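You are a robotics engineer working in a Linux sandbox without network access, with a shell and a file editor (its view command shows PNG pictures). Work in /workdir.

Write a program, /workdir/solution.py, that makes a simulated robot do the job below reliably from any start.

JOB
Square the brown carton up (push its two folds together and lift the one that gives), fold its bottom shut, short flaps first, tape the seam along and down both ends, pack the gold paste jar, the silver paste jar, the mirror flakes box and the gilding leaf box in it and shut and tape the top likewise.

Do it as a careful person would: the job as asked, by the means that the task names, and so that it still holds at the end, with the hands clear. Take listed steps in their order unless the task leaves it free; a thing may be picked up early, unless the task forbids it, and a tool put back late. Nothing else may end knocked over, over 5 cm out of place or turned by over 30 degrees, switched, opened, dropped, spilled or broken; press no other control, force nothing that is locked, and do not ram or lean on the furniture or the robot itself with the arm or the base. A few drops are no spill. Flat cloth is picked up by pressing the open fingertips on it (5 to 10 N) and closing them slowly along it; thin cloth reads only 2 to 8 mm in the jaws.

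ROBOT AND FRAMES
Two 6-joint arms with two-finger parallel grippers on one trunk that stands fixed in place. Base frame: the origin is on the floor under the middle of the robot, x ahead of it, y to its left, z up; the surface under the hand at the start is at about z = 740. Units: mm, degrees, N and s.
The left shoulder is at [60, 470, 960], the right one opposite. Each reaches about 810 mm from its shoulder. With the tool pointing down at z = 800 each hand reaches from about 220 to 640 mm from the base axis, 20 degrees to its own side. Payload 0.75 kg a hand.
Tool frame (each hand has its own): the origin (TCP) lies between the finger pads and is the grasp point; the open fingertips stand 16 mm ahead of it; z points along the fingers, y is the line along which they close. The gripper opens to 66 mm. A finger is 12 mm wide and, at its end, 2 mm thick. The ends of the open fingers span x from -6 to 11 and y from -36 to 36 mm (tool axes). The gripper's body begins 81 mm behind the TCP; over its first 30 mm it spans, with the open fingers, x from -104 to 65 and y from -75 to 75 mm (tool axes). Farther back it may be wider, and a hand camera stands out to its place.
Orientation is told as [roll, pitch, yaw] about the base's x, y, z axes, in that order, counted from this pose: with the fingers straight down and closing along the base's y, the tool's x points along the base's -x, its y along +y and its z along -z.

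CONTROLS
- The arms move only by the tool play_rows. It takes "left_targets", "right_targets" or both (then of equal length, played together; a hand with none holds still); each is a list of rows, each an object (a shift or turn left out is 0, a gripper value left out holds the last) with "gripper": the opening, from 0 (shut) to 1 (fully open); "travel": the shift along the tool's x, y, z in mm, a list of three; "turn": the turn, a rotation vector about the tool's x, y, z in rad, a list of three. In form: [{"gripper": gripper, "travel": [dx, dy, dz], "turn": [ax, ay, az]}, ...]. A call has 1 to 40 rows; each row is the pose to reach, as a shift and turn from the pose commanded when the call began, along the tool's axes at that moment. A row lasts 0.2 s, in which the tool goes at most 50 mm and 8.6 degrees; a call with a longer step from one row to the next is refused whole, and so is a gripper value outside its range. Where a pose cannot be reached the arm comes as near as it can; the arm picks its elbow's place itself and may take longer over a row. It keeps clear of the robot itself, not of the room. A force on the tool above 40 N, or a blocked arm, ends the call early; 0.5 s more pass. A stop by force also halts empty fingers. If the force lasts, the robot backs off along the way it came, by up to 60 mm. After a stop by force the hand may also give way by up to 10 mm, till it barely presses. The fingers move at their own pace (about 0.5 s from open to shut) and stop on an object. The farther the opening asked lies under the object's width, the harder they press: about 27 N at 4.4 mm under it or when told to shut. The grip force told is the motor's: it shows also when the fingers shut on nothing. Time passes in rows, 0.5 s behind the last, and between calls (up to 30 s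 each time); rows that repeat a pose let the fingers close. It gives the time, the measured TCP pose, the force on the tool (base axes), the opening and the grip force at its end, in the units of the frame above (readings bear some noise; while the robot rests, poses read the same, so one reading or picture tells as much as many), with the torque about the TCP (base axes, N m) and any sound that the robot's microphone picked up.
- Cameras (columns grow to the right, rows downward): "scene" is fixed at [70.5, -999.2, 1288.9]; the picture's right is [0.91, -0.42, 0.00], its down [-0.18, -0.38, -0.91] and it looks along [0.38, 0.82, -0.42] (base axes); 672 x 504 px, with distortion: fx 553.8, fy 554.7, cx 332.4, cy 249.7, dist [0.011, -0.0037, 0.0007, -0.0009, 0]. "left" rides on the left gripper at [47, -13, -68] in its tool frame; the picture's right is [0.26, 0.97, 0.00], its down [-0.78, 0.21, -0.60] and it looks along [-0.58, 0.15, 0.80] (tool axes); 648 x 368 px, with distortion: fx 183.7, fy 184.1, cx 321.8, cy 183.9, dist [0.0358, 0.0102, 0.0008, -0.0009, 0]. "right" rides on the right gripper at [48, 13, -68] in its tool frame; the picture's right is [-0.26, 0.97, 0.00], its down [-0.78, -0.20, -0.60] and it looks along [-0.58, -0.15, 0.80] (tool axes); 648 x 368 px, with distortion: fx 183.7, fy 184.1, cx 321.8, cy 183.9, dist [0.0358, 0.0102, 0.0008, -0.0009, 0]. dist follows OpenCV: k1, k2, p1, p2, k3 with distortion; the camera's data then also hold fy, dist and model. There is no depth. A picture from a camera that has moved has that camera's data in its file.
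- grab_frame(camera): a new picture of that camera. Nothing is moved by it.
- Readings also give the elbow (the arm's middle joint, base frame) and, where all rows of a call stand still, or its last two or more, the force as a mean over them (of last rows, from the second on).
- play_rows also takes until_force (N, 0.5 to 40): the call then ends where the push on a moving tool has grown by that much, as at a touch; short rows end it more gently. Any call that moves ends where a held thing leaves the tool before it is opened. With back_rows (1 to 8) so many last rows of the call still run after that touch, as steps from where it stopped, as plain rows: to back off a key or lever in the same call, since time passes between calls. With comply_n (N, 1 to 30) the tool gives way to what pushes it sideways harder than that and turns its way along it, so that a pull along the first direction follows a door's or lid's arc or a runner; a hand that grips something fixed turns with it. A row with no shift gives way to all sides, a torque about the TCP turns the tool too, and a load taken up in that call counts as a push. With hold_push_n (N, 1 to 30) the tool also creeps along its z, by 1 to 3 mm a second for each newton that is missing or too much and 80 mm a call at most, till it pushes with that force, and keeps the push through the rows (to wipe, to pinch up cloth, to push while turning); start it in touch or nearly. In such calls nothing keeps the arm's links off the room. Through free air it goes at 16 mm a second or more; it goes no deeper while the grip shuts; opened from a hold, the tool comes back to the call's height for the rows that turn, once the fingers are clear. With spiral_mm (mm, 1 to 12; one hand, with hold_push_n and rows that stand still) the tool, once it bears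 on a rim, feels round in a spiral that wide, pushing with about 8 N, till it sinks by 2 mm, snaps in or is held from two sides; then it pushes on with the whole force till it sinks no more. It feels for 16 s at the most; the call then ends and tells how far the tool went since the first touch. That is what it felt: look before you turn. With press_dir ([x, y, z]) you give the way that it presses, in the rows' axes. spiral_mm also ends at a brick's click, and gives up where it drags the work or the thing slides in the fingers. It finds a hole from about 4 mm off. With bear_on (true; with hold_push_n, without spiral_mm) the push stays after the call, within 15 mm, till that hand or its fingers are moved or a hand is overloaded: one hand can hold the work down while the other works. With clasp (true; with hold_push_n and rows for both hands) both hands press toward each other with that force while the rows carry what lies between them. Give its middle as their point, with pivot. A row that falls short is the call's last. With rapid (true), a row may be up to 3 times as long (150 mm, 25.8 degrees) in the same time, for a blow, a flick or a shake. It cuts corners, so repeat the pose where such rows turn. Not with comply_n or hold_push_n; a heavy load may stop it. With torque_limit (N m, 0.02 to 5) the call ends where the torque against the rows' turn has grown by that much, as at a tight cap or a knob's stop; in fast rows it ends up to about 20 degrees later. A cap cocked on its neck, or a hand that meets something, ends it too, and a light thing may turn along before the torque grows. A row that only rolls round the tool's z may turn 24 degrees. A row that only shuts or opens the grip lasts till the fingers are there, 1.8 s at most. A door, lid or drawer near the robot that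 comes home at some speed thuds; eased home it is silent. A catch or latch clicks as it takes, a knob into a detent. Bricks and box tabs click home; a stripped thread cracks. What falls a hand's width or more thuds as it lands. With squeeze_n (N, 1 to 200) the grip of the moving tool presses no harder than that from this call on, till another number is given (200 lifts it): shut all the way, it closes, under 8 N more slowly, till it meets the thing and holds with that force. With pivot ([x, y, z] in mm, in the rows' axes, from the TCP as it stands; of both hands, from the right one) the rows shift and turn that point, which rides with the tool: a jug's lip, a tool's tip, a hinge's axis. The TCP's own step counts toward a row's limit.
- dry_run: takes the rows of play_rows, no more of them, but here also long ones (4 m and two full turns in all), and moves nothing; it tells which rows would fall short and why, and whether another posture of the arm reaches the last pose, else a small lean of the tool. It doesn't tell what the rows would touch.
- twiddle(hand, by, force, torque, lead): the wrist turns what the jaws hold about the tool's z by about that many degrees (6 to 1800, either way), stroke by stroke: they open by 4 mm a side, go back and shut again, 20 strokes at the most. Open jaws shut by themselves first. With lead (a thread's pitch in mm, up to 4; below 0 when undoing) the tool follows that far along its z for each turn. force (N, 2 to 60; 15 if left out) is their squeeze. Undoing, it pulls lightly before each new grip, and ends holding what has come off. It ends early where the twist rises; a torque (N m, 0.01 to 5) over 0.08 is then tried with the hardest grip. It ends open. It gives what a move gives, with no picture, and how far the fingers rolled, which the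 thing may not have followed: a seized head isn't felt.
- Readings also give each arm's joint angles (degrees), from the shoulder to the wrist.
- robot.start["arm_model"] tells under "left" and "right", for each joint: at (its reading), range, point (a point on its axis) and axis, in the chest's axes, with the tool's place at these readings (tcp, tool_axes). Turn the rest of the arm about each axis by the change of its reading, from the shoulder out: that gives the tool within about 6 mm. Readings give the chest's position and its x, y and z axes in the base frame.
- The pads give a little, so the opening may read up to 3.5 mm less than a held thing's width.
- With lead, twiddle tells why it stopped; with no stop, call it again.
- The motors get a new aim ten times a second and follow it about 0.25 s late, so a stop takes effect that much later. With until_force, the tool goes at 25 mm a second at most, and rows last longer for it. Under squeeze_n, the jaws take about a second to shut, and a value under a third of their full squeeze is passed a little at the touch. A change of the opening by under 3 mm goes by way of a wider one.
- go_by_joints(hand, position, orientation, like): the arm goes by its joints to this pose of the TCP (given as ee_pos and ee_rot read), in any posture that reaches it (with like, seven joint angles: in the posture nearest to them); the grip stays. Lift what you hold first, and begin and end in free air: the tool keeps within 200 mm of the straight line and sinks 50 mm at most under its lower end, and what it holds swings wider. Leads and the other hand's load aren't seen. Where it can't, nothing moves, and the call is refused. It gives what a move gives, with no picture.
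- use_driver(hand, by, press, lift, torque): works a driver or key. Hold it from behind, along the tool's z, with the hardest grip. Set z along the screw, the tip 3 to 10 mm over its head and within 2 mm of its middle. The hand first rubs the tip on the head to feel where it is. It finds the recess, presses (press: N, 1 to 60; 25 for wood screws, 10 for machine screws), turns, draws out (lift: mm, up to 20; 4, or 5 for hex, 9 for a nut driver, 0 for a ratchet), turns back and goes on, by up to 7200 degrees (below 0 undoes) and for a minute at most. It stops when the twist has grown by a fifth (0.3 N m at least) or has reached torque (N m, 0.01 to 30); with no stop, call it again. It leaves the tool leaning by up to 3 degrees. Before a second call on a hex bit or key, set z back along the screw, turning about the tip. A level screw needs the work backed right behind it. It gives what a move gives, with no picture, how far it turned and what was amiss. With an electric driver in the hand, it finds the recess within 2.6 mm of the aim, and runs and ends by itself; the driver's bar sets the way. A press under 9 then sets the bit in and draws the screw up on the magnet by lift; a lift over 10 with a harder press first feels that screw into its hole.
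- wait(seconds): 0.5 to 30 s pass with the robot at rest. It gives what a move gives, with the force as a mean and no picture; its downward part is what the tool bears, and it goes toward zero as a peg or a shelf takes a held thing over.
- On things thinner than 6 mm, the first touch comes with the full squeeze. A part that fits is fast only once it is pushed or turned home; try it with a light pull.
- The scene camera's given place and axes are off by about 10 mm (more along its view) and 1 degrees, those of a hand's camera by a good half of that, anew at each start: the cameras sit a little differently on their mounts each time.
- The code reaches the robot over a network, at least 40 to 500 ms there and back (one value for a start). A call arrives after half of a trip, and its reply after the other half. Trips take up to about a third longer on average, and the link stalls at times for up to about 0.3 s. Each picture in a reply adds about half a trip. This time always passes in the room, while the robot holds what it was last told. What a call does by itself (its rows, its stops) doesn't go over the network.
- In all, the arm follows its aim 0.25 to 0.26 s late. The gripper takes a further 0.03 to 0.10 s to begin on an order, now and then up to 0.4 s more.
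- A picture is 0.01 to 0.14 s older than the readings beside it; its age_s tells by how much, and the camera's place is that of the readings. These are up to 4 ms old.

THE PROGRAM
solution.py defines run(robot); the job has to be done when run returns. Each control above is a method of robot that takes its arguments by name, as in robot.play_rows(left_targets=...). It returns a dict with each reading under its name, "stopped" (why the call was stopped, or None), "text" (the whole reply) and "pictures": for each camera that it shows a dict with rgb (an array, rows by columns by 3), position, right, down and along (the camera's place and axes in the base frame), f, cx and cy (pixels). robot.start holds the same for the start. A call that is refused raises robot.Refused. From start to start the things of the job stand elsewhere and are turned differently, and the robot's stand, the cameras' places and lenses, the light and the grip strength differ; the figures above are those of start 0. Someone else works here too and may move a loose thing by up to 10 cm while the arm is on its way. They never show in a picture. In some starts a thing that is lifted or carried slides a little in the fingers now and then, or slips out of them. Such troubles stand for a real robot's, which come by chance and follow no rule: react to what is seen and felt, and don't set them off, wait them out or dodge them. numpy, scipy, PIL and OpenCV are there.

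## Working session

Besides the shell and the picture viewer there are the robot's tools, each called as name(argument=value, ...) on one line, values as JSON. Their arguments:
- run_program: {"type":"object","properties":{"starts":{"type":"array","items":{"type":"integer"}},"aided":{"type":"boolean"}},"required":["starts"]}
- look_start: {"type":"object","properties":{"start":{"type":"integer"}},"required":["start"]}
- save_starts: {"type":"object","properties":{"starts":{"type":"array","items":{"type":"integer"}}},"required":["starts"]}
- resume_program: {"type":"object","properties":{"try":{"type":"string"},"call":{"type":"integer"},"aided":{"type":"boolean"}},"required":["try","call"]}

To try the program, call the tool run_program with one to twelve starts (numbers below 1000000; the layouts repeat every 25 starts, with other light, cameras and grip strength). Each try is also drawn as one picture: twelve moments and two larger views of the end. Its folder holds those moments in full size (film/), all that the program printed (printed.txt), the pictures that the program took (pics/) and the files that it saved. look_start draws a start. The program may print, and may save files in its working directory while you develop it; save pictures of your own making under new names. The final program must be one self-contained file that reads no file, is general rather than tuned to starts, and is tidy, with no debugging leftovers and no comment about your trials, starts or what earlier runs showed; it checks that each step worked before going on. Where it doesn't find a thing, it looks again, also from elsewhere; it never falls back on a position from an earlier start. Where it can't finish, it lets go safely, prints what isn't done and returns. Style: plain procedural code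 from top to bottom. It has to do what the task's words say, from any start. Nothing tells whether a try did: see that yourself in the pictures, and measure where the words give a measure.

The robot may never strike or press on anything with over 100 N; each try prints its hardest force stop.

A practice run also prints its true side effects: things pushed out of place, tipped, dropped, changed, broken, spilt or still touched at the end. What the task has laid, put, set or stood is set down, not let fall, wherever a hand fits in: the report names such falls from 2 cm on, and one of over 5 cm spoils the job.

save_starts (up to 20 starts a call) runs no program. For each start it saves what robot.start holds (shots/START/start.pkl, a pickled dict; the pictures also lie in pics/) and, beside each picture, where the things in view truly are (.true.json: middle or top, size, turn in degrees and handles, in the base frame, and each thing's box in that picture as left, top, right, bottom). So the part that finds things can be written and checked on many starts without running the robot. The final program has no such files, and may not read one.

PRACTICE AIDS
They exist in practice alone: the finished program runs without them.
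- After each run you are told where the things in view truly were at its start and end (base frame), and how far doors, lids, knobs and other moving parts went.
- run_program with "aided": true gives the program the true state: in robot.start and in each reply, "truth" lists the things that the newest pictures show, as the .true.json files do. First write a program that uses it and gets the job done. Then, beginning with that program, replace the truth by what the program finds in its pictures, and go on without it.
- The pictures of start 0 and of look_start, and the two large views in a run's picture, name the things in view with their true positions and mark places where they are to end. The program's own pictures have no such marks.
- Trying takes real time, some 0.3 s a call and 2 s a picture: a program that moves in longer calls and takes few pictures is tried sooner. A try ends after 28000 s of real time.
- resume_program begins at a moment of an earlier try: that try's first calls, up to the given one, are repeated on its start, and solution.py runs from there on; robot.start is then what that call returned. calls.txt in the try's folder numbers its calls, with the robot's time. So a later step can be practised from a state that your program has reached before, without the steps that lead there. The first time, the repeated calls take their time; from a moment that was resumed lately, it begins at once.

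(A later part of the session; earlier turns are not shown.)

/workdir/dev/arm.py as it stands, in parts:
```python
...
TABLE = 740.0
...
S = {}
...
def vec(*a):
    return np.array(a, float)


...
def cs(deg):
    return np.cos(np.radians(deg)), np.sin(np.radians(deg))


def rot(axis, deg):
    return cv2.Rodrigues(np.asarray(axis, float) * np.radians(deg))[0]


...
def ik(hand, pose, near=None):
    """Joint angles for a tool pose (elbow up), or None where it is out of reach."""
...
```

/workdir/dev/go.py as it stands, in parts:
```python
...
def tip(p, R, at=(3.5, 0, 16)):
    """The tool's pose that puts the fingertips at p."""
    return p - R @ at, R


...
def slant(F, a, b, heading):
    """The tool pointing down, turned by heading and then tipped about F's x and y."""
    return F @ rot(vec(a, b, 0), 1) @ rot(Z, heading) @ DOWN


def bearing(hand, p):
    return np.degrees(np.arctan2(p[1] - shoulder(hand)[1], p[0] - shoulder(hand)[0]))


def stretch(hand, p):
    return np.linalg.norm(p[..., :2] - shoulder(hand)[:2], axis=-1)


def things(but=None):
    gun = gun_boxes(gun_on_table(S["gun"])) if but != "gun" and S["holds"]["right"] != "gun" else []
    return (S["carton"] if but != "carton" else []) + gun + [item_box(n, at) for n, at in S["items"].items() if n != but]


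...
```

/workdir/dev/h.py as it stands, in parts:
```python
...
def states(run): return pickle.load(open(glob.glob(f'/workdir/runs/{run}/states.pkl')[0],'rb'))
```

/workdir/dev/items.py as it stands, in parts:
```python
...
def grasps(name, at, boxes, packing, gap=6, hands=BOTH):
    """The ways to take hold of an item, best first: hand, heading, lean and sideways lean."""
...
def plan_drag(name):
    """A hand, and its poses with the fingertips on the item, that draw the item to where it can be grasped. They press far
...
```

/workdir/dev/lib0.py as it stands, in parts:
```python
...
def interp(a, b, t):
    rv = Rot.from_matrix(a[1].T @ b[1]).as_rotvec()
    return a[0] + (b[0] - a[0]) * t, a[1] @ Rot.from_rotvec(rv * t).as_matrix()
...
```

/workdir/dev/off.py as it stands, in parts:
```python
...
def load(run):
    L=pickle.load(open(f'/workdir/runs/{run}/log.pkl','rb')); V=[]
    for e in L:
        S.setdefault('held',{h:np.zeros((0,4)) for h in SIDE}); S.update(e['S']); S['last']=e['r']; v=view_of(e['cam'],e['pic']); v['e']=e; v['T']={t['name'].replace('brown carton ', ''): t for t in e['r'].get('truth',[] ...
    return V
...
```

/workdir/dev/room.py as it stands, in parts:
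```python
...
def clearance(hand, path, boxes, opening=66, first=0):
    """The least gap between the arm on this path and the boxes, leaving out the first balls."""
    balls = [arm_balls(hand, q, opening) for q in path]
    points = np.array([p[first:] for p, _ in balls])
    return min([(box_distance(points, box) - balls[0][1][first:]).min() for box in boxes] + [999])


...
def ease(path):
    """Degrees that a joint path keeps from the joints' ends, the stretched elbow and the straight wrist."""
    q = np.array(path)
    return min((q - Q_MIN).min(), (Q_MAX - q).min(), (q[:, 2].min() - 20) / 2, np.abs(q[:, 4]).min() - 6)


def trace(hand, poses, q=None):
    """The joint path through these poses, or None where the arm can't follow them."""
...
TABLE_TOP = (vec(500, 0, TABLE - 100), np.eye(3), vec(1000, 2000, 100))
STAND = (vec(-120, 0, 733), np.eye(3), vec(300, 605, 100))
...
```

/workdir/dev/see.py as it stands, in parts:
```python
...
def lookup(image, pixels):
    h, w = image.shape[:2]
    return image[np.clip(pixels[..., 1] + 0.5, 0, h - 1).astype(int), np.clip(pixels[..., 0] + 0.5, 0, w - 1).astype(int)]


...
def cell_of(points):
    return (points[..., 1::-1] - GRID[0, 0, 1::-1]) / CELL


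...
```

```bash
cd /workdir/dev && cat go.py; cat t20.py; sed -n 1,60p mock2.py
```

```text
BOTH = ("left", "right")
OTHER = {"left": "right", "right": "left"}
SHUT, OPEN = dict.fromkeys(BOTH, 0), dict.fromkeys(BOTH, 1)
WORK = vec(376, -30, -19)
REST = {h: (vec(310, -370 * SIDE[h], 1030), rot(Z, 20 * SIDE[h]) @ DOWN) for h in SIDE}


def tip(p, R, at=(3.5, 0, 16)):
    """The tool's pose that puts the fingertips at p."""
    return p - R @ at, R


def up(pose, z):
    return pose[0] + z * Z, pose[1]


def away(pose, mm):
    return pose[0] + mm * unit(Z - pose[1][:, 2]), pose[1]


def slant(F, a, b, heading):
    """The tool pointing down, turned by heading and then tipped about F's x and y."""
    return F @ rot(vec(a, b, 0), 1) @ rot(Z, heading) @ DOWN


def bearing(hand, p):
    return np.degrees(np.arctan2(p[1] - shoulder(hand)[1], p[0] - shoulder(hand)[0]))


def stretch(hand, p):
    return np.linalg.norm(p[..., :2] - shoulder(hand)[:2], axis=-1)


def things(but=None):
    gun = gun_boxes(gun_on_table(S["gun"])) if but != "gun" and S["holds"]["right"] != "gun" else []
    return (S["carton"] if but != "carton" else []) + gun + [item_box(n, at) for n, at in S["items"].items() if n != but]


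def route(hand, goal, other_q):
    """A joint path to the goal that keeps clear of everything, by way of higher places nearer the shoulder if need be."""
    start, best = aim(hand), (-999, None)
    for k, (rise, pull) in enumerate([(None, 0), (0, 15), (50, 30), (110, 70), (60, 150), (170, 130), (130, 240)]):
        stops = [] if rise is None else [
            (vec(*p[:2], max(start[0][2], goal[0][2]) + rise) - min(pull, stretch(hand, p) - 230) * vec(*cs(bearing(hand, p)), 0), R)
            for p, R in (start, goal)]
        path = [S["aim"][hand]]
        try:
            for stop in stops + [goal]:
                path += swing_path(hand, stop, path[-1])
        except Trouble:
            continue
        opening = 66 * S["grip"][hand]
        gap = min(clearance(hand, path[1:], things() + [TABLE_TOP, STAND], opening), arm_gap({hand: path, OTHER[hand]: [other_q]}, opening))
        best = max(best, (gap - k / 2, path[1:]), key=lambda b: b[0])
        if gap > 15:
            break
    if best[0] < -8:
        raise Trouble(f"the {hand} hand has no clear way to {np.round(goal[0])}")
    return best[1]


def travel(goals, grip=None):
    """Move through free air, the hands in the order given where they can't go together."""
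    ends, paths = dict(S["aim"]), {}
    S["grip"].update(grip or {})
    for hand, goal in goals.items():
        paths[hand] = route(hand, goal, ends[OTHER[hand]])
        ends[hand] = paths[hand][-1]
    for part in [paths] if len(paths) == 1 or arm_gap(paths) > 15 else [{hand: paths[hand]} for hand in paths]:
        play(part)
    for hand in paths:
        if steps(tool(hand), aim(hand), 13, 7) > 1:
            resend(hand)


def look(*names):
    return [view_of(name, S["robot"].grab_frame(camera=name)["pictures"][name]) for name in names]


def gaze(hand, target, far=370, steep=47, aside=0):
    """A pose on the hand's own side from which its camera sees the target over the fingers."""
    R = rot(Z, bearing(hand, target) + aside) @ rot(Y, steep - 90) @ DOWN
    eye = target - far * R[:, 2]
    return tip(eye, R @ rot(Y, 12), (48, 13 * SIDE[hand], -68))


def look_at(target, steep=47, aside=0):
    """Pictures of a place from the scene camera and from each free hand that can get a view of it."""
    goals, ends = {}, dict(S["aim"])
    for hand in sorted((h for h in BOTH if not S["holds"][h]), key=lambda h: stretch(h, target)):
        for pose in [gaze(hand, target, far, s, aside) for far, s in ((370, steep), (350, 62), (330, 75), (450, 42), (560, 35))] + [REST[hand]]:
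            path = trace(hand, [pose])
            if path and ease(path) > 6 and stretch(hand, pose[0]) > 260:
                with suppress(Trouble):
                    ends[hand], goals[hand] = route(hand, pose, ends[OTHER[hand]])[-1], pose
                    break
    travel(goals, {hand: 1 for hand in goals})
    return look(*goals, "scene")


SURVEY = {"left": [(330, 260, 1000, 0, 10, 0), (260, 100, 970, -20, -10, -10), (300, 120, 910, -20, -30, -50),
                   (400, 100, 920, -30, 20, -120), (460, 280, 890, -40, 40, 10), (360, 140, 920, -50, 20, 30),
                   (280, 300, 980, -50, -40, 130), (300, 240, 940, -40, 30, 20)],
          "right": [(380, -180, 1020, 0, 10, 30), (260, -160, 1000, 20, -20, 30), (280, -440, 1020, 10, -40, 60),
                    (400, -460, 940, 40, 10, 60), (330, -450, 1000, 0, 10, -10), (460, -460, 940, 50, -30, -110),
                    (260, -360, 960, 50, -30, -100), (400, -340, 980, 20, 10, 10)]}


def survey():
    """Look the table over from many sides, calibrate on the flat carton and find everything."""
    views = []
    for order in range(8), range(6, -1, -1):
        for k in order:
            swing({h: (vec(*p[k][:3]) + 25 * (order.step < 0) * Z, slant(np.eye(3), *p[k][3:])) for h, p in SURVEY.items()})
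            views += look(*BOTH)
        views += look("scene")
        balance_colours(views)
        at, share = calibrate(views)
        if share > 0.6:
            break
    else:
        raise Trouble("I can't make out the flat carton")
    set_carton("lying", np.r_[at, 2.2])
    S["room"] = map_table(views)
    S["gun"] = S["gun's place"] = spot_gun(views)[0] * (1, 1, 1, 0)
    for name in sorted(ITEMS, key=lambda n: "jar" in n):
        S["items"][name], share = spot_item(name, views)
        if share < 0.35:
            find_item(name, [])
    S["clutter"] = map_clutter(views, things())


def find(what, at, fit_at, spot, views):
    """Fit a thing where it was; if it isn't there, search pictures from other places. Once those have shown that a thing
    is merely hard to make out from close by, a faint match will do."""
    for k, place in enumerate([None, at[:2], at[:2], (420, 120), (520, -100), (420, -380)]):
        if k:
            views = views[-4:] + look_at(vec(*place, TABLE), 62, 25 * (-1)**k)
        new, share = fit_at(at, views)
        moved = np.linalg.norm(new[:2] - at[:2])
        if not k and share > (0.3 if moved < 7 else 0.45):
            return new
        if not k and share > 0.1 and moved < 20 and what in S["faint"]:
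            return at
        if k and share < 0.55:
            new, share = spot(views)
        if k and share > 0.35:
            S["faint"] += [what] * int(np.linalg.norm(new[:2] - at[:2]) < 6)
            return new
    raise Trouble(f"I can't find the {what}")


def find_item(name, views):
    S["items"][name] = find(name, S["items"][name], lambda at, v: fit_item(name, at, v), lambda v: spot_item(name, v), views)


def find_missing(views):
    """Look for the items that are no longer where they were. Gives their names."""
    names = missing(views)
    for name in names:
        try:
            find_item(name, views)
        except Trouble:
            S["faint"].append(name)
    return names


def carton_boxes(stance, x):
    """x holds the carton's place and turn, the angle between its walls and, standing, the bends of the upper flaps."""
    if stance == "lying":
        return panels(lying(*x), x[3])
    high, lower = (116.3, 0) if stance == "on its flaps" else (47.3, 90)
    return panels((vec(x[0], x[1], TABLE + high), rot(Z, x[2])), x[3], [*x[4:]] + [lower] * 4)


def set_carton(stance, x):
    S.update(stance=stance, at=x, carton=carton_boxes(stance, x))


def set_bends(short, long):
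    set_carton(S["stance"], np.r_[S["at"][:4], short, short, long, long])


def fit_carton(stance, x, views, wide=1):
    near = [("other", corners(box)) for box in things("carton")]
    sigma = np.r_[7 * wide, 7 * wide, 2.5 * wide**0.7, 3 if x[3] > 10 else 0.5, 7, 7, 7, 7][:len(x)]
    return fit(lambda v: carton_parts(carton_boxes(stance, v)) + near, x, sigma, views, 5 if wide == 1 else 10)


def find_carton():
    """Measure the carton from both sides, starting from how it should be or else from how it may be."""
    stance, at = S["stance"], S["at"]
    others = [np.r_[at[:3], wall] for wall in (2.2, 87, 65, 35)] if stance == "lying" else [
        np.r_[at[:4], a, a, b, c] for a, b, c in ((0, 0, 0), (80, 0, 0), (88, 45, 45), (88, 40, 0), (90, 90, 90), (0, -54, -54))]
    guesses = [(stance, at, 1), (stance, at, 3), *[(*m, 5) for m in S["maybe"]], *[(stance, x, 3) for x in others], (stance, at, 8)]
    for steep, aside in (47, 0), (62, 20), (40, -20):
        views = look_at(np.mean([box[0] for box in S["carton"]], 0), steep, aside)
        best = None, None, 0.3
        for stance, x, wide in guesses:
            x, share = fit_carton(stance, x, views, wide)
            merit = share - belied(carton_boxes(stance, x), views) / 2
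            if share > 0.52 and merit > best[2] + 0.04:
                best = stance, x, merit
            if share > 0.7 and merit > 0.55:
                break
        if best[0]:
            S["maybe"] = []
            set_carton(*best[:2])
            return find_missing(views)
    raise Trouble("the carton isn't as it should be")


def same_place(a, b):
    return np.linalg.norm(a[:2] - b[:2]) < 8 and abs(a[2] - b[2]) < 3.5


def approach_carton(goals, grip):
    """Bring the hands up to the carton, and again if it or an item has been moved meanwhile."""
    for _ in range(3):
        travel(goals(), grip)
        views, before = look(*BOTH, "scene"), S["at"]
        x, share = fit_carton(S["stance"], before, views)
        if share > 0.4 and same_place(x, before) and not missing(views):
            return
        find_carton()
        find_missing(views)
        keep_room()
        if same_place(before, S["at"]):
            return travel(goals(), grip)
    raise Trouble("the carton keeps moving")
import os; os.environ['OMP_NUM_THREADS']=os.environ['OPENBLAS_NUM_THREADS']='1'
exec(open('h.py').read())
from multiprocessing import Pool
import time
def job(d):
    st=[s for k,s in states(d).values() if k==7]
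    if not st: return []
    S.update(st[0]); rng=np.random.default_rng(int(d.split('start')[1])); out=[]
    for n in ITEMS:
        at0=S['items'][n]
        for i in range(3):
            for _ in range(99):
                at=at0+np.r_[rng.uniform(40,100)*vec(*cs(rng.uniform(0,360))),rng.uniform(-20,20)]; S['items'][n]=at
                if plan_gap(np.vstack([item_points(n,at),at]),on_table(things(n))).min()>8 and lookup(S['room'],cell_of(at))>35 and lookup(S['clutter'],cell_of(at))>40 and plan_gap(at,WORK_ZONE[:1])>0: break
            t=time.time()
            if any(grasps(n,at,things(n),True)): r='ok'
            elif any(grasps(n,at,things(n),False)): r='lean'
            else:
                try: plan_drag(n); r='drag'
                except Trouble: r='FAIL'
            out.append((r,d,n,at,(at*(1,1,0)-rim()[0])@rim()[1],time.time()-t,dict(S['items'])))
        S['items'].pop(n)
    return out
if __name__=='__main__':
    R=sum(Pool(2).map(job,[d.split('/')[-1] for r in('056','057','060') for d in sorted(glob.glob(f'/workdir/runs/{r}_*'))]),[])
    from collections import Counter; print(Counter(r[0] for r in R)); pickle.dump(R,open('/workdir/v/mc.pkl','wb'))
    for r in R:
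        if r[0]=='FAIL': print(r[1][-3:],r[2][:3],np.int32(r[3]),np.int32(r[4][:2]),[int(stretch(h,r[3])) for h in BOTH],round(r[5]),end=' | ')
"""kinematic dry run of the whole job with ideal vision: mock2.py [starts]"""
import os; os.environ['OMP_NUM_THREADS']=os.environ['OPENBLAS_NUM_THREADS']='1'
import sys,pickle,time,traceback,copy,glob
from multiprocessing import Pool
for f in 'arm cam room see go items flat box'.split(): exec(compile(open(f'/workdir/dev/{f}.py').read(),f'/workdir/dev/{f}.py','exec'))
np.set_printoptions(precision=0,suppress=True,linewidth=200)
W={int(k.split('start')[1])%25:w for f in sorted(glob.glob('/workdir/v/w*.pkl')) for k,w in pickle.load(open(f,'rb')).items()}
for f in sorted(glob.glob('/workdir/runs/*/states.pkl')):
    if int(f.split('/')[3][:3])>43:
        for i,(k,st) in enumerate([s for s in pickle.load(open(f,'rb')).values() if s[0]==1]):
            if k==1: W[int(f.split('start')[1].split('/')[0])%25+100*(i>0)]={**{k:st[k] for k in('room','clutter','gun','items','offset','base','mount')},'flat':st['at'][:3]}
for w in W.values(): w['gun']=w["gun's place"]=np.r_[w['gun'][:3],0]
OUT=[]; where=lambda:'>'.join(f'{f.name}' for f in traceback.extract_stack() if f.filename[-7:] in('flat.py','tems.py','/box.py') or f.name in('travel','look_at'))[-40:]+':%d'%[f.lineno for f in traceback.extract_stack() if f.filename[-7:] in('flat.py','tems.py','/box.py')][-1]
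class M:
    def __init__(s,n): s.start=pickle.load(open(f'/workdir/shots/{n%100}/start.pkl','rb')); s.r=dict(s.start,stopped=None,heard='rip snap'); s.n=0; s.pics=0
    def done(s):
        for h in S['aim']:
            q=S['aim'][h]-S['offset'][h]; p,R=fk(h,q); s.r[h+'_joint angles']=list(np.insert(q,2,0))
            s.r[h+'_ee_pos']=list(p); s.r[h+'_ee_rot']=list(Rot.from_matrix(R@DOWN).as_euler('xyz',degrees=True))
        return dict(s.r)
    def play_rows(s,**k):
        w=where(); s.n+=1; s.r['heard']='rip' if 'roll' in w else 'snap'
        for h in SIDE:
            q=np.delete(s.r[h+'_joint angles'],2); jump=0
            for row in k.get(h+'_targets',[]):
                q1=ik(h,compose(S['sent'][h],(np.array(row['travel']),rot(np.degrees(row['turn']),1))),q)
                if q1 is None: OUT.append(f'unreach {h} {w}'); break
                if row is not k[h+'_targets'][0]: jump=max(jump,np.abs(q1-q).max())
                q=q1
                if row['gripper'] or not S['holds'][h]: s.r[h+'_gripper_width']=max(66*row['gripper'],48 if 'take_item' in w else 21 if 'gun' in w else 3 if 'stand_up' in w else 0)
            if jump>24: OUT.append(f'jump{jump:.0f} {h} {w}')
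        s.r['time_s']+=.8+.2*max(len(k.get(h+'_targets',[])) for h in SIDE); return s.done()
    def go_by_joints(s,**k): return s.done()
    def wait(s,seconds): s.r['time_s']+=seconds; return s.done()
def look(*n): S['robot'].pics+=len(n); return [0]
def fit_carton(s,x,v,wide=1): return x,1
def check_gun(*c): pass
def belied(*a): return 0
def missing(v): return []
def fit_item(n,at,v): return at,1
def find(what,at,*a): return at
play0=play
def play(paths,*a,**k):
    w=where(); full={h:paths.get(h,[S['aim'][h]]) for h in SIDE}; g=arm_gap(full,30)
    if g<5: OUT.append(f'arms{g:.0f} {w}')
    for h,p in paths.items():
        op=66*S['grip'][h]; c=clearance(h,p,[STAND],op)
        if c<8: OUT.append(f'stand{c:.0f} {h} {w}')
        c=clearance(h,p,things(),op) if 'travel' in w else clearance(h,p,things('carton'),op,12) if 'item' not in w and 'aside' not in w else 99
        if c<4: OUT.append(f'near{c:.0f} {h} {w}')
        q=np.array(p); e=min((q-Q_MIN).min(),(Q_MAX-q).min())
        if q[:,2].min()<(44 if S['load'][h][0] else 28): OUT.append(f'elbow{q[:,2].min():.0f} {h} {w}')
        if e<2: OUT.append(f'limit{e:.0f} {h} {w}')
    if os.environ.get('V') and os.environ['V'] in w: OUT.append(f'\n{w} '+str({h[0]:(len(p),p[-1]) for h,p in paths.items()}).replace('array',''))
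    play0(paths,*a,**k)
for nm in('put_aside','slide_flat','raise_fold','drag'):
    def mk(nm,f):
        def g(*a):
            b=copy.deepcopy(S['items']); f(*a); OUT.append(f"[{a[0][:3]} {S['home'][0][0] if nm!='drag' else 'DRAG'} {b[a[0]][:2]}>{S['items'][a[0]][:2]}]" if nm in('put_aside','drag') else f"[{nm[:5]} {S['at'][:3]}]")
        return g
```

```bash
cd /workdir/dev && sed -n 280,405p ../runs/081_start524/calls.txt | cut -c1-70 | paste - - - | cut -c1-200
```

```text
280 617.9 s play_rows	281 619.6 s play_rows	282 620.8 s play_rows
283 622.2 s play_rows	284 623.4 s play_rows	285 624.8 s play_rows
286 626.3 s play_rows	287 628.0 s play_rows	288 629.4 s play_rows
289 631.8 s play_rows	290 636.1 s play_rows	291 636.7 s grab_frame
292 637.5 s grab_frame	293 638.3 s grab_frame	294 642.4 s play_rows
295 643.0 s grab_frame	296 645.0 s play_rows	297 646.2 s play_rows
298 646.8 s grab_frame	299 648.9 s play_rows	300 650.5 s play_rows
301 652.4 s play_rows	302 657.6 s play_rows	303 658.9 s play_rows
304 661.5 s play_rows	305 663.3 s play_rows	306 664.6 s play_rows
307 666.7 s play_rows	308 668.1 s play_rows	309 669.2 s play_rows
310 670.8 s play_rows	311 672.8 s play_rows	312 674.0 s play_rows
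313 675.6 s play_rows	314 678.1 s play_rows	315 679.5 s play_rows
316 680.9 s play_rows	317 682.1 s play_rows	318 683.5 s play_rows
319 685.1 s play_rows	320 686.5 s play_rows	321 687.7 s play_rows
322 689.2 s play_rows	323 690.6 s play_rows	324 693.0 s play_rows
325 697.0 s play_rows	326 697.4 s grab_frame	327 698.2 s grab_frame
328 698.9 s grab_frame	329 706.0 s play_rows	330 706.5 s grab_frame
331 708.5 s play_rows	332 709.7 s play_rows	333 710.9 s play_rows
334 711.4 s grab_frame	335 713.2 s play_rows	336 715.1 s play_rows
337 717.2 s play_rows	338 719.0 s play_rows	339 723.9 s play_rows
340 725.2 s play_rows	341 726.5 s play_rows	342 727.7 s play_rows
343 730.2 s play_rows	344 731.9 s play_rows	345 733.0 s play_rows
346 735.0 s play_rows	347 736.6 s play_rows	348 738.1 s play_rows
349 740.2 s play_rows	350 741.4 s play_rows	351 743.1 s play_rows
352 745.2 s play_rows	353 746.4 s play_rows	354 747.7 s play_rows
355 749.3 s play_rows	356 750.5 s play_rows	357 751.8 s play_rows
358 753.2 s play_rows	359 754.7 s play_rows	360 756.2 s play_rows
361 758.2 s play_rows	362 762.3 s play_rows	363 762.8 s grab_frame
364 763.5 s grab_frame	365 764.3 s grab_frame	366 769.3 s play_rows
367 769.8 s grab_frame	368 771.5 s play_rows	369 775.2 s play_rows
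370 775.8 s grab_frame	371 776.5 s grab_frame	372 777.1 s grab_frame
373 788.2 s play_rows	374 790.7 s play_rows	375 793.4 s play_rows
376 793.9 s grab_frame	377 794.7 s grab_frame	378 795.4 s grab_frame
379 802.9 s play_rows	380 805.4 s play_rows	381 807.0 s play_rows
382 807.5 s grab_frame	383 808.2 s grab_frame	384 808.8 s grab_frame
385 814.5 s play_rows	386 817.0 s play_rows	387 818.5 s play_rows
388 819.0 s grab_frame	389 819.7 s grab_frame	390 820.5 s grab_frame
391 826.4 s play_rows	392 828.8 s play_rows	393 830.4 s play_rows
394 830.9 s grab_frame	395 831.8 s grab_frame	396 832.5 s grab_frame
397 839.8 s play_rows	398 842.1 s play_rows	399 843.9 s play_rows
400 844.3 s grab_frame	401 845.0 s grab_frame	402 845.8 s grab_frame
403 852.6 s play_rows	404 855.0 s play_rows	405 858.5 s play_rows
```

```bash
cd /workdir/dev && cat h.py | head -30; for d in ../runs/*/states.pkl; do n=$(echo $d | sed 's/.*start\([0-9]*\).*/\1/'); if [ $((n%25)) = 24 ]; then echo $d; fi; done; grep -n "GRID =\|def cell_of\|def lookup" -A3 see.py cam.py | head -30
```

```text
import pickle,sys,glob
for f in 'arm cam room see go items flat box main'.split(): exec(compile(open(f'/workdir/dev/{f}.py').read(),f+'.py','exec'))
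np.set_printoptions(precision=1, suppress=True, linewidth=200)
class R0: start={}
begin(R0)
def fits(run):
    V={};out=[]
    with open(glob.glob(f'/workdir/runs/{run}/fits.pkl')[0],'rb') as f:
        while 1:
            try: k,d=pickle.load(f)
            except EOFError: break
            if k=='view': V[d['id']]=d
            else: d['kind']=k; d['views']=[V[i] for i in d['views']]; out.append(d)
    return out
def states(run): return pickle.load(open(glob.glob(f'/workdir/runs/{run}/states.pkl')[0],'rb'))
../runs/055_start99/states.pkl
../runs/056_start124/states.pkl
../runs/057_start149/states.pkl
../runs/062_start224/states.pkl
../runs/069_start324/states.pkl
see.py:46:def lookup(image, pixels):
see.py-47-    h, w = image.shape[:2]
see.py-48-    return image[np.clip(pixels[..., 1] + 0.5, 0, h - 1).astype(int), np.clip(pixels[..., 0] + 0.5, 0, w - 1).astype(int)]
see.py-49-
--
see.py:207:GRID = np.stack(np.meshgrid(np.arange(150, 851.0, CELL), np.arange(-850, 501.0, CELL), [0], indexing="ij"), -1)[:, :, 0]
see.py-208-
see.py-209-
see.py:210:def cell_of(points):
see.py-211-    return (points[..., 1::-1] - GRID[0, 0, 1::-1]) / CELL
see.py-212-
see.py-213-
```

```bash
cd /workdir/dev && cat > t40.py <<'E'
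import os; os.environ['OMP_NUM_THREADS']=os.environ['OPENBLAS_NUM_THREADS']='1'
exec(open('h.py').read())
import time
st=[s for k,s in states('069_start324').values() if k==10]; S.update(st[0]); n='gilding leaf box'
print(S['items'],S['at'],S['base'],S['offset'])
S['gun']=np.r_[S['gun'][:3],0]
for x in 700,710,716,722,728,734,740,750:
  for y,t in (65,-10),(55,-10),(65,60):
    S['items'][n]=at=vec(x,y,t); t0=time.time()
    try: h,p,to=plan_drag(n); r=h,to,trace(h,p)[0]
    except Trouble: r='FAIL'
    print(at,round(stretch('left',at)),any(grasps(n,at,things(n),False)),r,round(time.time()-t0,1), lookup(S['room'],cell_of(at)), lookup(S['clutter'],cell_of(at)))
E
python3 t40.py; cat ../runs/081_start524/pics/39[0-9]_left.json | head -c 1500; ls ../runs/081_start524/pics | grep -E "^(38|39|40)[0-9].*png"
```

```text
{'gilding leaf box': array([599.5, 203.5,  -0.6])} [374.2 -31.9 -19.9  89.6  24.7   1.3 -54.6 -53. ] {'left': (array([15.2,  2.2, -5.5]), array([[ 1., -0., -0.],
       [ 0.,  1.,  0.],
       [ 0., -0.,  1.]])), 'right': (array([ 8.3,  2.3, -2.1]), array([[ 1.,  0., -0.],
       [-0.,  1., -0.],
       [ 0.,  0.,  1.]]))} {'left': array([-0.6, -0.7,  0.9,  4.1,  0.3, -1.9]), 'right': array([-0.1, -0.3,  0.4, -0.1, -0.1, -4.3])}
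[700.  65. -10.] 757 False FAIL 3.4 225.0 319.84497
[700.  55. -10.] 763 False FAIL 3.8 235.0 309.84497
[700.  65.  60.] 757 False FAIL 2.4 225.0 319.84497
[710.  65. -10.] 766 False FAIL 3.1 225.0 317.87598
[710.  55. -10.] 771 False FAIL 2.9 235.0 307.87598
[710.  65.  60.] 766 False FAIL 1.7 225.0 317.87598
[716.  65. -10.] 771 False FAIL 2.7 225.0 316.89148
[716.  55. -10.] 776 False FAIL 3.0 235.0 306.89148
[716.  65.  60.] 771 False FAIL 1.8 225.0 316.89148
[722.  65. -10.] 776 False FAIL 2.7 225.0 315.90698
[722.  55. -10.] 781 False FAIL 2.3 235.0 305.90698
[722.  65.  60.] 776 False FAIL 1.9 225.0 315.90698
[728.  65. -10.] 781 False FAIL 2.6 224.92249 313.938
[728.  55. -10.] 786 False FAIL 2.4 234.92249 303.938
[728.  65.  60.] 781 False FAIL 1.3 224.92249 313.938
[734.  65. -10.] 786 False FAIL 1.9 223.93799 312.9535
[734.  55. -10.] 792 False FAIL 1.9 233.93799 302.9535
[734.  65.  60.] 786 False FAIL 1.7 223.93799 312.9535
[740.  65. -10.] 791 False FAIL 2.9 222.95349 311.969
[740.  55. -10.] 797 False FAIL 2.8 232.95349 301.969
[740.  65.  60.] 791 False FAIL 1.3 222.95349 311.969
[750.  65. -10.] 800 False FAIL 1.6 220.9845 310.0
[750.  55. -10.] 805 False FAIL 1.5 230.9845 300.0
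[750.  65.  60.] 800 False FAIL 0.9 220.9845 310.0
{"position": [239.2, 180.2, 1072.5], "right": [0.7159, 0.6946, -0.0707], "down": [0.31, -0.2254, 0.9236], "along": [0.6257, -0.6832, -0.3766], "f": 183.7, "cx": 321.8, "cy": 183.9, "fy": 184.1, "dist": [0.0358, 0.0102, 0.0008, -0.0009, 0], "model": "radial", "age_s": 0.039}396_right.png
397_left.png
398_scene.png
400_left.png
403_left.png
404_right.png
405_scene.png
409_right.png
```

```bash
cd /workdir/dev && cat > t41.py <<'E'
import os; os.environ['OMP_NUM_THREADS']=os.environ['OPENBLAS_NUM_THREADS']='1'
exec(open('h.py').read())
st=[s for k,s in states('069_start324').values() if k==10]; S.update(st[0]); n='gilding leaf box'
S['gun']=np.r_[S['gun'][:3],0]
hand='left'; S['items'][n]=at=vec(716,65,-10); boxes=things(n)
for turn in 0,-20,20,-40,-60:
  way=-vec(*cs(bearing(hand,at)+turn),0)
  print('turn',turn)
  for far in 0,35,70,110,150,200:
    pl=at+far*way
    p=pl*(1,1,0)+(TABLE+28)*Z; o=[]
    for more in 0,12,-12,25:
        lean=np.interp(stretch(hand,p),[450,600,700,765],[0,14,39,58])+more
        R=slant(rot(Z,bearing(hand,p)),0,-lean,0); path=trace(hand,[tip(p,R,(8,0,16))])
        o.append(path and (round(lean),round(ease(path)),round(path[0][4]),round(clearance(hand,path,boxes+[STAND,TABLE_TOP],10))))
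    print(far,pl,round(stretch(hand,pl)),any(grasps(n,pl,boxes,True)),any(grasps(n,pl,boxes,False)),o)
E
python3 t41.py
```

```text
turn 0
0 [716.  65. -10.] 771 False False [(58, -6, 16, 28), (70, -4, 7, 5), None, (83, -8, 26, -19)]
35 [686.2  83.4 -10. ] 736 False False [(50, 4, 19, 30), (62, -3, 3, 21), None, (75, -5, 24, -3)]
70 [656.4 101.8 -10. ] 701 False True [(39, 8, 30, 30), (51, 1, 7, 30), None, (64, -5, 15, 16)]
110 [622.4 122.8 -10. ] 661 True True [(29, 13, 40, 30), (41, 11, 17, 30), None, (54, -4, 6, 30)]
150 [588.4 143.8 -10. ] 621 True True [(19, 15, 50, 29), (31, 21, 27, 30), (7, -1, 80, 29), (44, -2, 4, 30)]
200 [545.8 170.1 -10. ] 571 True True [(11, 21, 54, 29), (23, 27, 33, 29), (-1, 9, 78, 28), (36, 4, 10, 30)]
turn -20
0 [716.  65. -10.] 771 False False [(58, -6, 16, 28), (70, -4, 7, 5), None, (83, -8, 26, -19)]
35 [694.3  92.5 -10. ] 738 False False [(50, 3, 19, 30), (62, -3, 4, 20), None, (75, -5, 24, -4)]
70 [672.6 119.9 -10. ] 706 False True [(41, 8, 28, 30), (53, -1, 5, 30), None, (66, -5, 17, 14)]
110 [647.8 151.3 -10. ] 669 True True [(31, 12, 38, 30), (43, 9, 15, 30), None, (56, -4, 8, 30)]
150 [623.  182.7 -10. ] 632 True True [(22, 15, 47, 29), (34, 18, 24, 30), (10, -2, 78, 29), (47, -5, 1, 30)]
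200 [592.  221.9 -10. ] 587 True True [(13, 18, 54, 29), (25, 25, 33, 29), (1, 5, 80, 28), (38, 4, 10, 30)]
turn 20
0 [716.  65. -10.] 771 False False [(58, -6, 16, 28), (70, -4, 7, 5), None, (83, -8, 26, -19)]
35 [681.7  72.1 -10. ] 738 False False [(50, 3, 19, 30), (62, -3, 4, 20), None, (75, -5, 24, -4)]
70 [647.5  79.2 -10. ] 706 False True [(41, 8, 28, 30), (53, -1, 5, 30), None, (66, -5, 17, 14)]
110 [608.3  87.3 -10. ] 669 True True [(31, 12, 38, 14), (43, 9, 15, 13), None, (56, -5, 8, 24)]
150 [569.1  95.4 -10. ] 632 True True [(22, 15, 47, -8), (34, 18, 24, -1), (10, -2, 78, -6), (47, -5, 1, 11)]
200 [520.1 105.5 -10. ] 587 False False [(13, 18, 55, -17), (25, 25, 33, -12), (1, 5, 81, -17), (38, 4, 10, -1)]
turn -40
0 [716.  65. -10.] 771 False False [(58, -6, 16, 28), (70, -4, 7, 5), None, (83, -8, 26, -19)]
35 [705.   98.2 -10. ] 744 False False [(52, 2, 17, 30), (64, -3, 5, 17), None, (77, -5, 25, -8)]
70 [694.  131.5 -10. ] 719 False True [(44, 6, 24, 30), (56, -5, 1, 30), None, (69, -5, 20, 6)]
110 [681.4 169.4 -10. ] 690 False True [(37, 10, 32, 30), (49, 3, 9, 30), None, (62, -4, 13, 21)]
150 [668.9 207.4 -10. ] 663 True True [(30, 12, 39, 30), (42, 10, 16, 30), (18, -6, 73, 29), (55, -4, 7, 30)]
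200 [653.2 254.9 -10. ] 631 True True [(22, 15, 47, 29), (34, 18, 24, 30), (10, -2, 77, 29), (47, -5, 1, 30)]
turn -60
0 [716.  65. -10.] 771 False False [(58, -6, 16, 28), (70, -4, 7, 5), None, (83, -8, 26, -19)]
35 [717. 100. -10.] 754 False False [(55, 0, 15, 30), (67, -4, 7, 11), None, (80, -5, 27, -13)]
70 [718.1 135.  -10. ] 738 False False [(50, 3, 19, 30), (62, -2, 4, 20), None, (75, -5, 24, -5)]
110 [719.2 175.  -10. ] 722 False True [(46, 6, 23, 30), (58, -6, 0, 29), None, (71, -5, 21, 4)]
150 [720.4 214.9 -10. ] 708 False True [(41, 8, 27, 30), (53, -1, 5, 30), None, (66, -4, 17, 12)]
200 [721.9 264.9 -10. ] 693 False True [(37, 10, 31, 30), (49, 2, 8, 30), None, (62, -4, 14, 20)]
```

```bash
cd /workdir/dev && python3 -c "
import pickle
s=pickle.load(open('/workdir/shots/0/start.pkl','rb'))
import json; print(json.dumps(s['arm_model']['left'])[:1500])
"; cat > t42.py <<'E'
exec(open('h.py').read())
for z in 768,776,752,745:
  for r in 740,750,760,770,780,790:
    o=[]
    for lean in range(40,95,5):
        R=slant(np.eye(3),0,-lean,0); q=ik('left',tip(vec(60+r,470,z),R,(8,0,16)))
        o.append('-' if q is None else f'{lean}:{q[1]:.0f}/{q[2]:.0f}/{q[4]*np.cos(np.radians(q[3])):.0f}')
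    print(z,r,*o)
E
python3 t42.py
```

```text
{"at": [50.41, 8.7, 0.0, 83.74, 0.11, 88.3, 50.34], "range": [[-175.0, 175.0], [-104.0, 70.0], [0.0, 0.0], [2.0, 178.0], [-175.0, 175.0], [-105.0, 126.0], [-175.0, 175.0]], "point": [[60.0, 470.0, -48.1], [60.0, 470.0, 0.0], [60.0, 470.0, 0.0], [126.4, 389.7, 287.5], [253.8, 235.7, 279.0], [317.4, 158.7, 274.7], [316.4, 159.6, 170.0]], "axis": [[0.0, 0.0, -1.0], [0.7706, 0.6373, 0.0], [0.0, 0.0, 0.0], [0.7706, 0.6373, 0.0], [-0.6367, 0.7699, 0.0426], [0.7706, 0.6373, -0.0019], [0.0097, -0.0088, 0.9999]], "slides": [false, false, false, false, false, false, false], "tcp": [315.6, 160.4, 75.0], "tool_axes": [[-1.0, 0.0004, 0.0089], [0.0005, 1.0, 0.0088], [-0.0089, 0.0088, -0.9999]]}
768 740 - 45:71/34/30 50:67/44/19 55:66/50/9 60:65/55/0 65:65/58/-8 70:66/60/-16 75:68/61/-24 80:69/61/-31 85:72/60/-37 90:75/58/-43
768 750 - 45:78/20/37 50:71/36/23 55:69/44/12 60:68/49/3 65:68/53/-6 70:68/56/-14 75:70/57/-21 80:71/57/-28 85:74/56/-35 90:77/54/-40
768 760 - - 50:77/25/29 55:72/37/16 60:71/43/6 65:70/48/-3 70:71/50/-11 75:72/52/-19 80:74/52/-25 85:76/51/-32 90:79/48/-37
768 770 - - - 55:78/26/22 60:74/36/10 65:73/41/1 70:73/44/-8 75:74/46/-15 80:76/46/-22 85:79/45/-29 90:82/42/-34
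768 780 - - - - 60:80/24/16 65:77/33/5 70:77/37/-4 75:78/39/-12 80:79/39/-19 85:82/38/-25 90:85/34/-30
768 790 - - - - - 65:85/17/13 70:82/27/2 75:82/30/-7 80:83/31/-14 85:86/28/-20 90:91/22/-23
776 740 - 45:70/34/31 50:66/44/20 55:65/51/10 60:64/55/1 65:64/59/-8 70:65/61/-16 75:66/62/-23 80:68/62/-30 85:71/61/-37 90:73/59/-43
776 750 - 45:76/21/38 50:70/37/23 55:68/45/13 60:66/50/3 65:66/54/-5 70:67/56/-13 75:68/58/-21 80:70/58/-28 85:73/57/-34 90:75/55/-40
776 760 - - 50:75/26/29 55:71/37/17 60:69/44/7 65:69/48/-2 70:69/51/-11 75:71/53/-18 80:72/53/-25 85:75/52/-32 90:78/50/-37
776 770 - - - 55:76/27/22 60:73/36/11 65:72/42/1 70:72/45/-7 75:73/47/-15 80:75/47/-22 85:77/46/-29 90:80/44/-34
776 780 - - - - 60:78/26/16 65:76/34/5 70:75/38/-4 75:76/41/-12 80:78/41/-19 85:80/40/-25 90:84/37/-30
776 790 - - - - - 65:82/20/12 70:80/29/1 75:80/32/-7 80:82/33/-14 85:84/31/-20 90:88/26/-25
752 740 - 45:73/33/29 50:69/43/18 55:68/49/8 60:67/54/-1 65:68/57/-9 70:68/59/-17 75:70/60/-25 80:72/59/-31 85:75/58/-38 90:78/56/-43
752 750 - 45:81/17/38 50:73/35/22 55:71/43/11 60:70/48/2 65:70/52/-7 70:71/54/-15 75:72/55/-22 80:74/55/-29 85:77/53/-35 90:80/51/-40
752 760 - - 50:79/22/29 55:75/35/16 60:73/42/5 65:73/46/-3 70:73/48/-12 75:74/50/-19 80:76/49/-26 85:79/48/-32 90:82/45/-37
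752 770 - - - 55:81/23/22 60:77/33/10 65:76/39/0 70:76/42/-8 75:77/44/-16 80:79/43/-22 85:82/42/-28 90:85/38/-33
752 780 - - - - 60:84/19/17 65:80/30/5 70:80/34/-4 75:81/36/-12 80:82/36/-18 85:85/34/-24 90:90/29/-28
752 790 - - - - - - 70:86/21/3 75:86/25/-6 80:88/25/-13 85:91/21/-17 -
745 740 - 45:74/32/29 50:70/42/18 55:69/48/8 60:68/53/-1 65:69/56/-10 70:70/58/-17 75:71/59/-25 80:73/58/-32 85:76/57/-38 90:79/54/-43
745 750 - 45:83/13/39 50:74/34/22 55:72/42/11 60:71/47/2 65:71/51/-7 70:72/53/-15 75:73/54/-22 80:75/54/-29 85:78/52/-35 90:81/49/-40
745 760 - - 50:81/20/29 55:76/34/15 60:74/41/5 65:74/45/-4 70:74/48/-12 75:76/49/-19 80:78/48/-26 85:80/47/-32 90:84/43/-37
745 770 - - - 55:82/21/22 60:78/32/10 65:77/38/0 70:77/41/-8 75:78/42/-16 80:80/42/-22 85:83/40/-28 90:87/36/-33
745 780 - - - - 60:86/15/19 65:82/28/5 70:81/33/-4 75:82/35/-12 80:84/34/-18 85:87/32/-24 90:92/26/-27
745 790 - - - - - - 70:88/17/4 75:88/22/-5 80:90/22/-12 85:96/13/-14 -
```

```bash
cd /workdir/dev && sed -n '/^def tape_seam/,/^def turn_over/p' box.py; grep -n "def ramp" -A2 *.py | grep -v final_ | head -4; cat mont.py; python3 - <<'E'
import glob,cv2,numpy as np,os
rows=[]
for d in sorted(glob.glob('/workdir/runs/081*/')):
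    if '524' in d: continue
    names=sorted((os.path.basename(p)[:-4] for p in glob.glob(d+'pics/*.png')),key=lambda n:int(n.split('_')[0]))
    print(d[-4:-1],names[-8:], os.listdir(d+'film')[:3], repr(open(d+'printed.txt').read()))
E
```

```text
def tape_seam():
    if S.get("taped") != S["stance"]:
        bring_back()
        take_gun()
        lay_tape()
        S["taped"] = S["stance"]
        put_gun_back()
    find_carton()
    if S["at"][6:].min() < 72:
        S["taped"] = None
        raise Trouble("the tape doesn't hold the flaps")
    if steps(gun_on_table(S["gun"]), gun_on_table(S["gun's place"]), 30, 20) > 1:
        take_gun()
        put_gun_back()


def turn_over():
--
--
--
see.py:3:def ramp(x, a, b):
import sys,cv2,numpy as np
d=sys.argv[1]; ims=[]
for n in sys.argv[2:]:
    a=cv2.imread(f'/workdir/runs/{d}/pics/{n}.png')
    if 'scene' in n: a=cv2.resize(a[60:300,40:463],(648,368),interpolation=cv2.INTER_CUBIC)
    cv2.putText(a,n,(2,14),0,.5,(0,0,255),2); ims.append(a)
while len(ims)%3: ims.append(ims[0]*0)
cv2.imwrite('/workdir/v/a.png',np.vstack([np.hstack(ims[i:i+3]) for i in range(0,len(ims),3)]))
502 ['527_right', '541_left', '542_right', '543_scene', '569_right', '571_right', '572_left', '573_scene'] ['10_986s.png', '04_309s.png', '11_1006s.png'] ''
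505 ['497_right', '514_left', '515_right', '516_scene', '562_right', '565_right', '566_left', '567_scene'] ['08_651s.png', '06_458s.png', '02_144s.png'] ''
510 ['540_right', '556_left', '557_right', '558_scene', '584_right', '586_right', '587_left', '588_scene'] ['05_497s.png', '07_706s.png', '08_863s.png'] ''
512 ['550_right', '564_left', '565_right', '566_scene', '592_right', '594_right', '595_left', '596_scene'] ['02_171s.png', '06_642s.png', '09_978s.png'] ''
514 ['571_right', '587_left', '588_right', '589_scene', '615_right', '617_right', '618_left', '619_scene'] ['05_419s.png', '04_321s.png', '11_892s.png'] ''
520 ['543_right', '557_left', '558_right', '559_scene', '585_right', '587_right', '588_left', '589_scene'] ['03_276s.png', '02_156s.png', '01_94s.png'] ''
521 ['527_right', '543_left', '544_right', '545_scene', '571_right', '574_right', '575_left', '576_scene'] ['09_875s.png', '00_0s.png', '11_1034s.png'] ''
522 ['569_right', '584_left', '585_right', '586_scene', '632_right', '634_right', '635_left', '636_scene'] ['07_620s.png', '09_798s.png', '08_715s.png'] ''
523 ['562_right', '578_left', '579_right', '580_scene', '606_right', '608_right', '609_left', '610_scene'] ['04_354s.png', '10_966s.png', '00_0s.png'] ''
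```

```bash
cd /workdir/dev && cat > fin2.py <<'E'
"""Final-build runs: the left view after the bottom tape (picked as the most orange left view of the first half)."""
import sys,glob,cv2,json,os,numpy as np
cols=[]
for d in sorted(glob.glob(f'/workdir/runs/{sys.argv[1]}*/')):
    names=sorted((os.path.basename(p)[:-4] for p in glob.glob(d+'pics/*.png')),key=lambda n:int(n.split('_')[0]))
    L=[n for n in names if 'left' in n and 120<int(n.split('_')[0])<460]
    def orange(n):
        h=cv2.cvtColor(cv2.imread(d+f'pics/{n}.png')[0:170,200:390],cv2.COLOR_BGR2HSV).astype(int)
        warm=(h[...,0]>8)&(h[...,0]<28)&(h[...,2]>150)&(h[...,1]>25)
        if warm.sum()<2500: return 0
        s=h[...,1][warm]; return (s>np.median(s)+45).sum()
    best=max(L,key=orange)
    a=cv2.resize(cv2.imread(d+f'pics/{best}.png')[0:190,190:400],None,fx=1.8,fy=1.8,interpolation=cv2.INTER_CUBIC)
    a=np.clip(255*(a/255.)**.75,0,255).astype(np.uint8)
    cv2.putText(a,d[-4:-1]+' '+best,(2,18),0,.7,(0,0,255),2); cols.append(a)
while len(cols)%5: cols.append(cols[0]*0)
cv2.imwrite('/workdir/v/b.png',np.vstack([np.hstack(cols[i:i+5]) for i in range(0,len(cols),5)]))
E
python3 fin2.py 081; python3 - <<'E'
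import cv2,numpy as np
ims=[]
for d,n,box in (('081_start512','595_left',(0,110,205,335)),('081_start512','594_right',(0,170,250,450)),('081_start522','635_left',(0,110,205,335))):
    a=cv2.imread(f'/workdir/runs/{d}/pics/{n}.png')[box[0]:box[1],box[2]:box[3]]
    ims.append(np.clip(255*(cv2.resize(a,(600,510),interpolation=cv2.INTER_CUBIC)/255.)**.8,0,255).astype(np.uint8))
cv2.imwrite('/workdir/v/a.png',np.hstack(ims))
E
```

```text
(no output)
```

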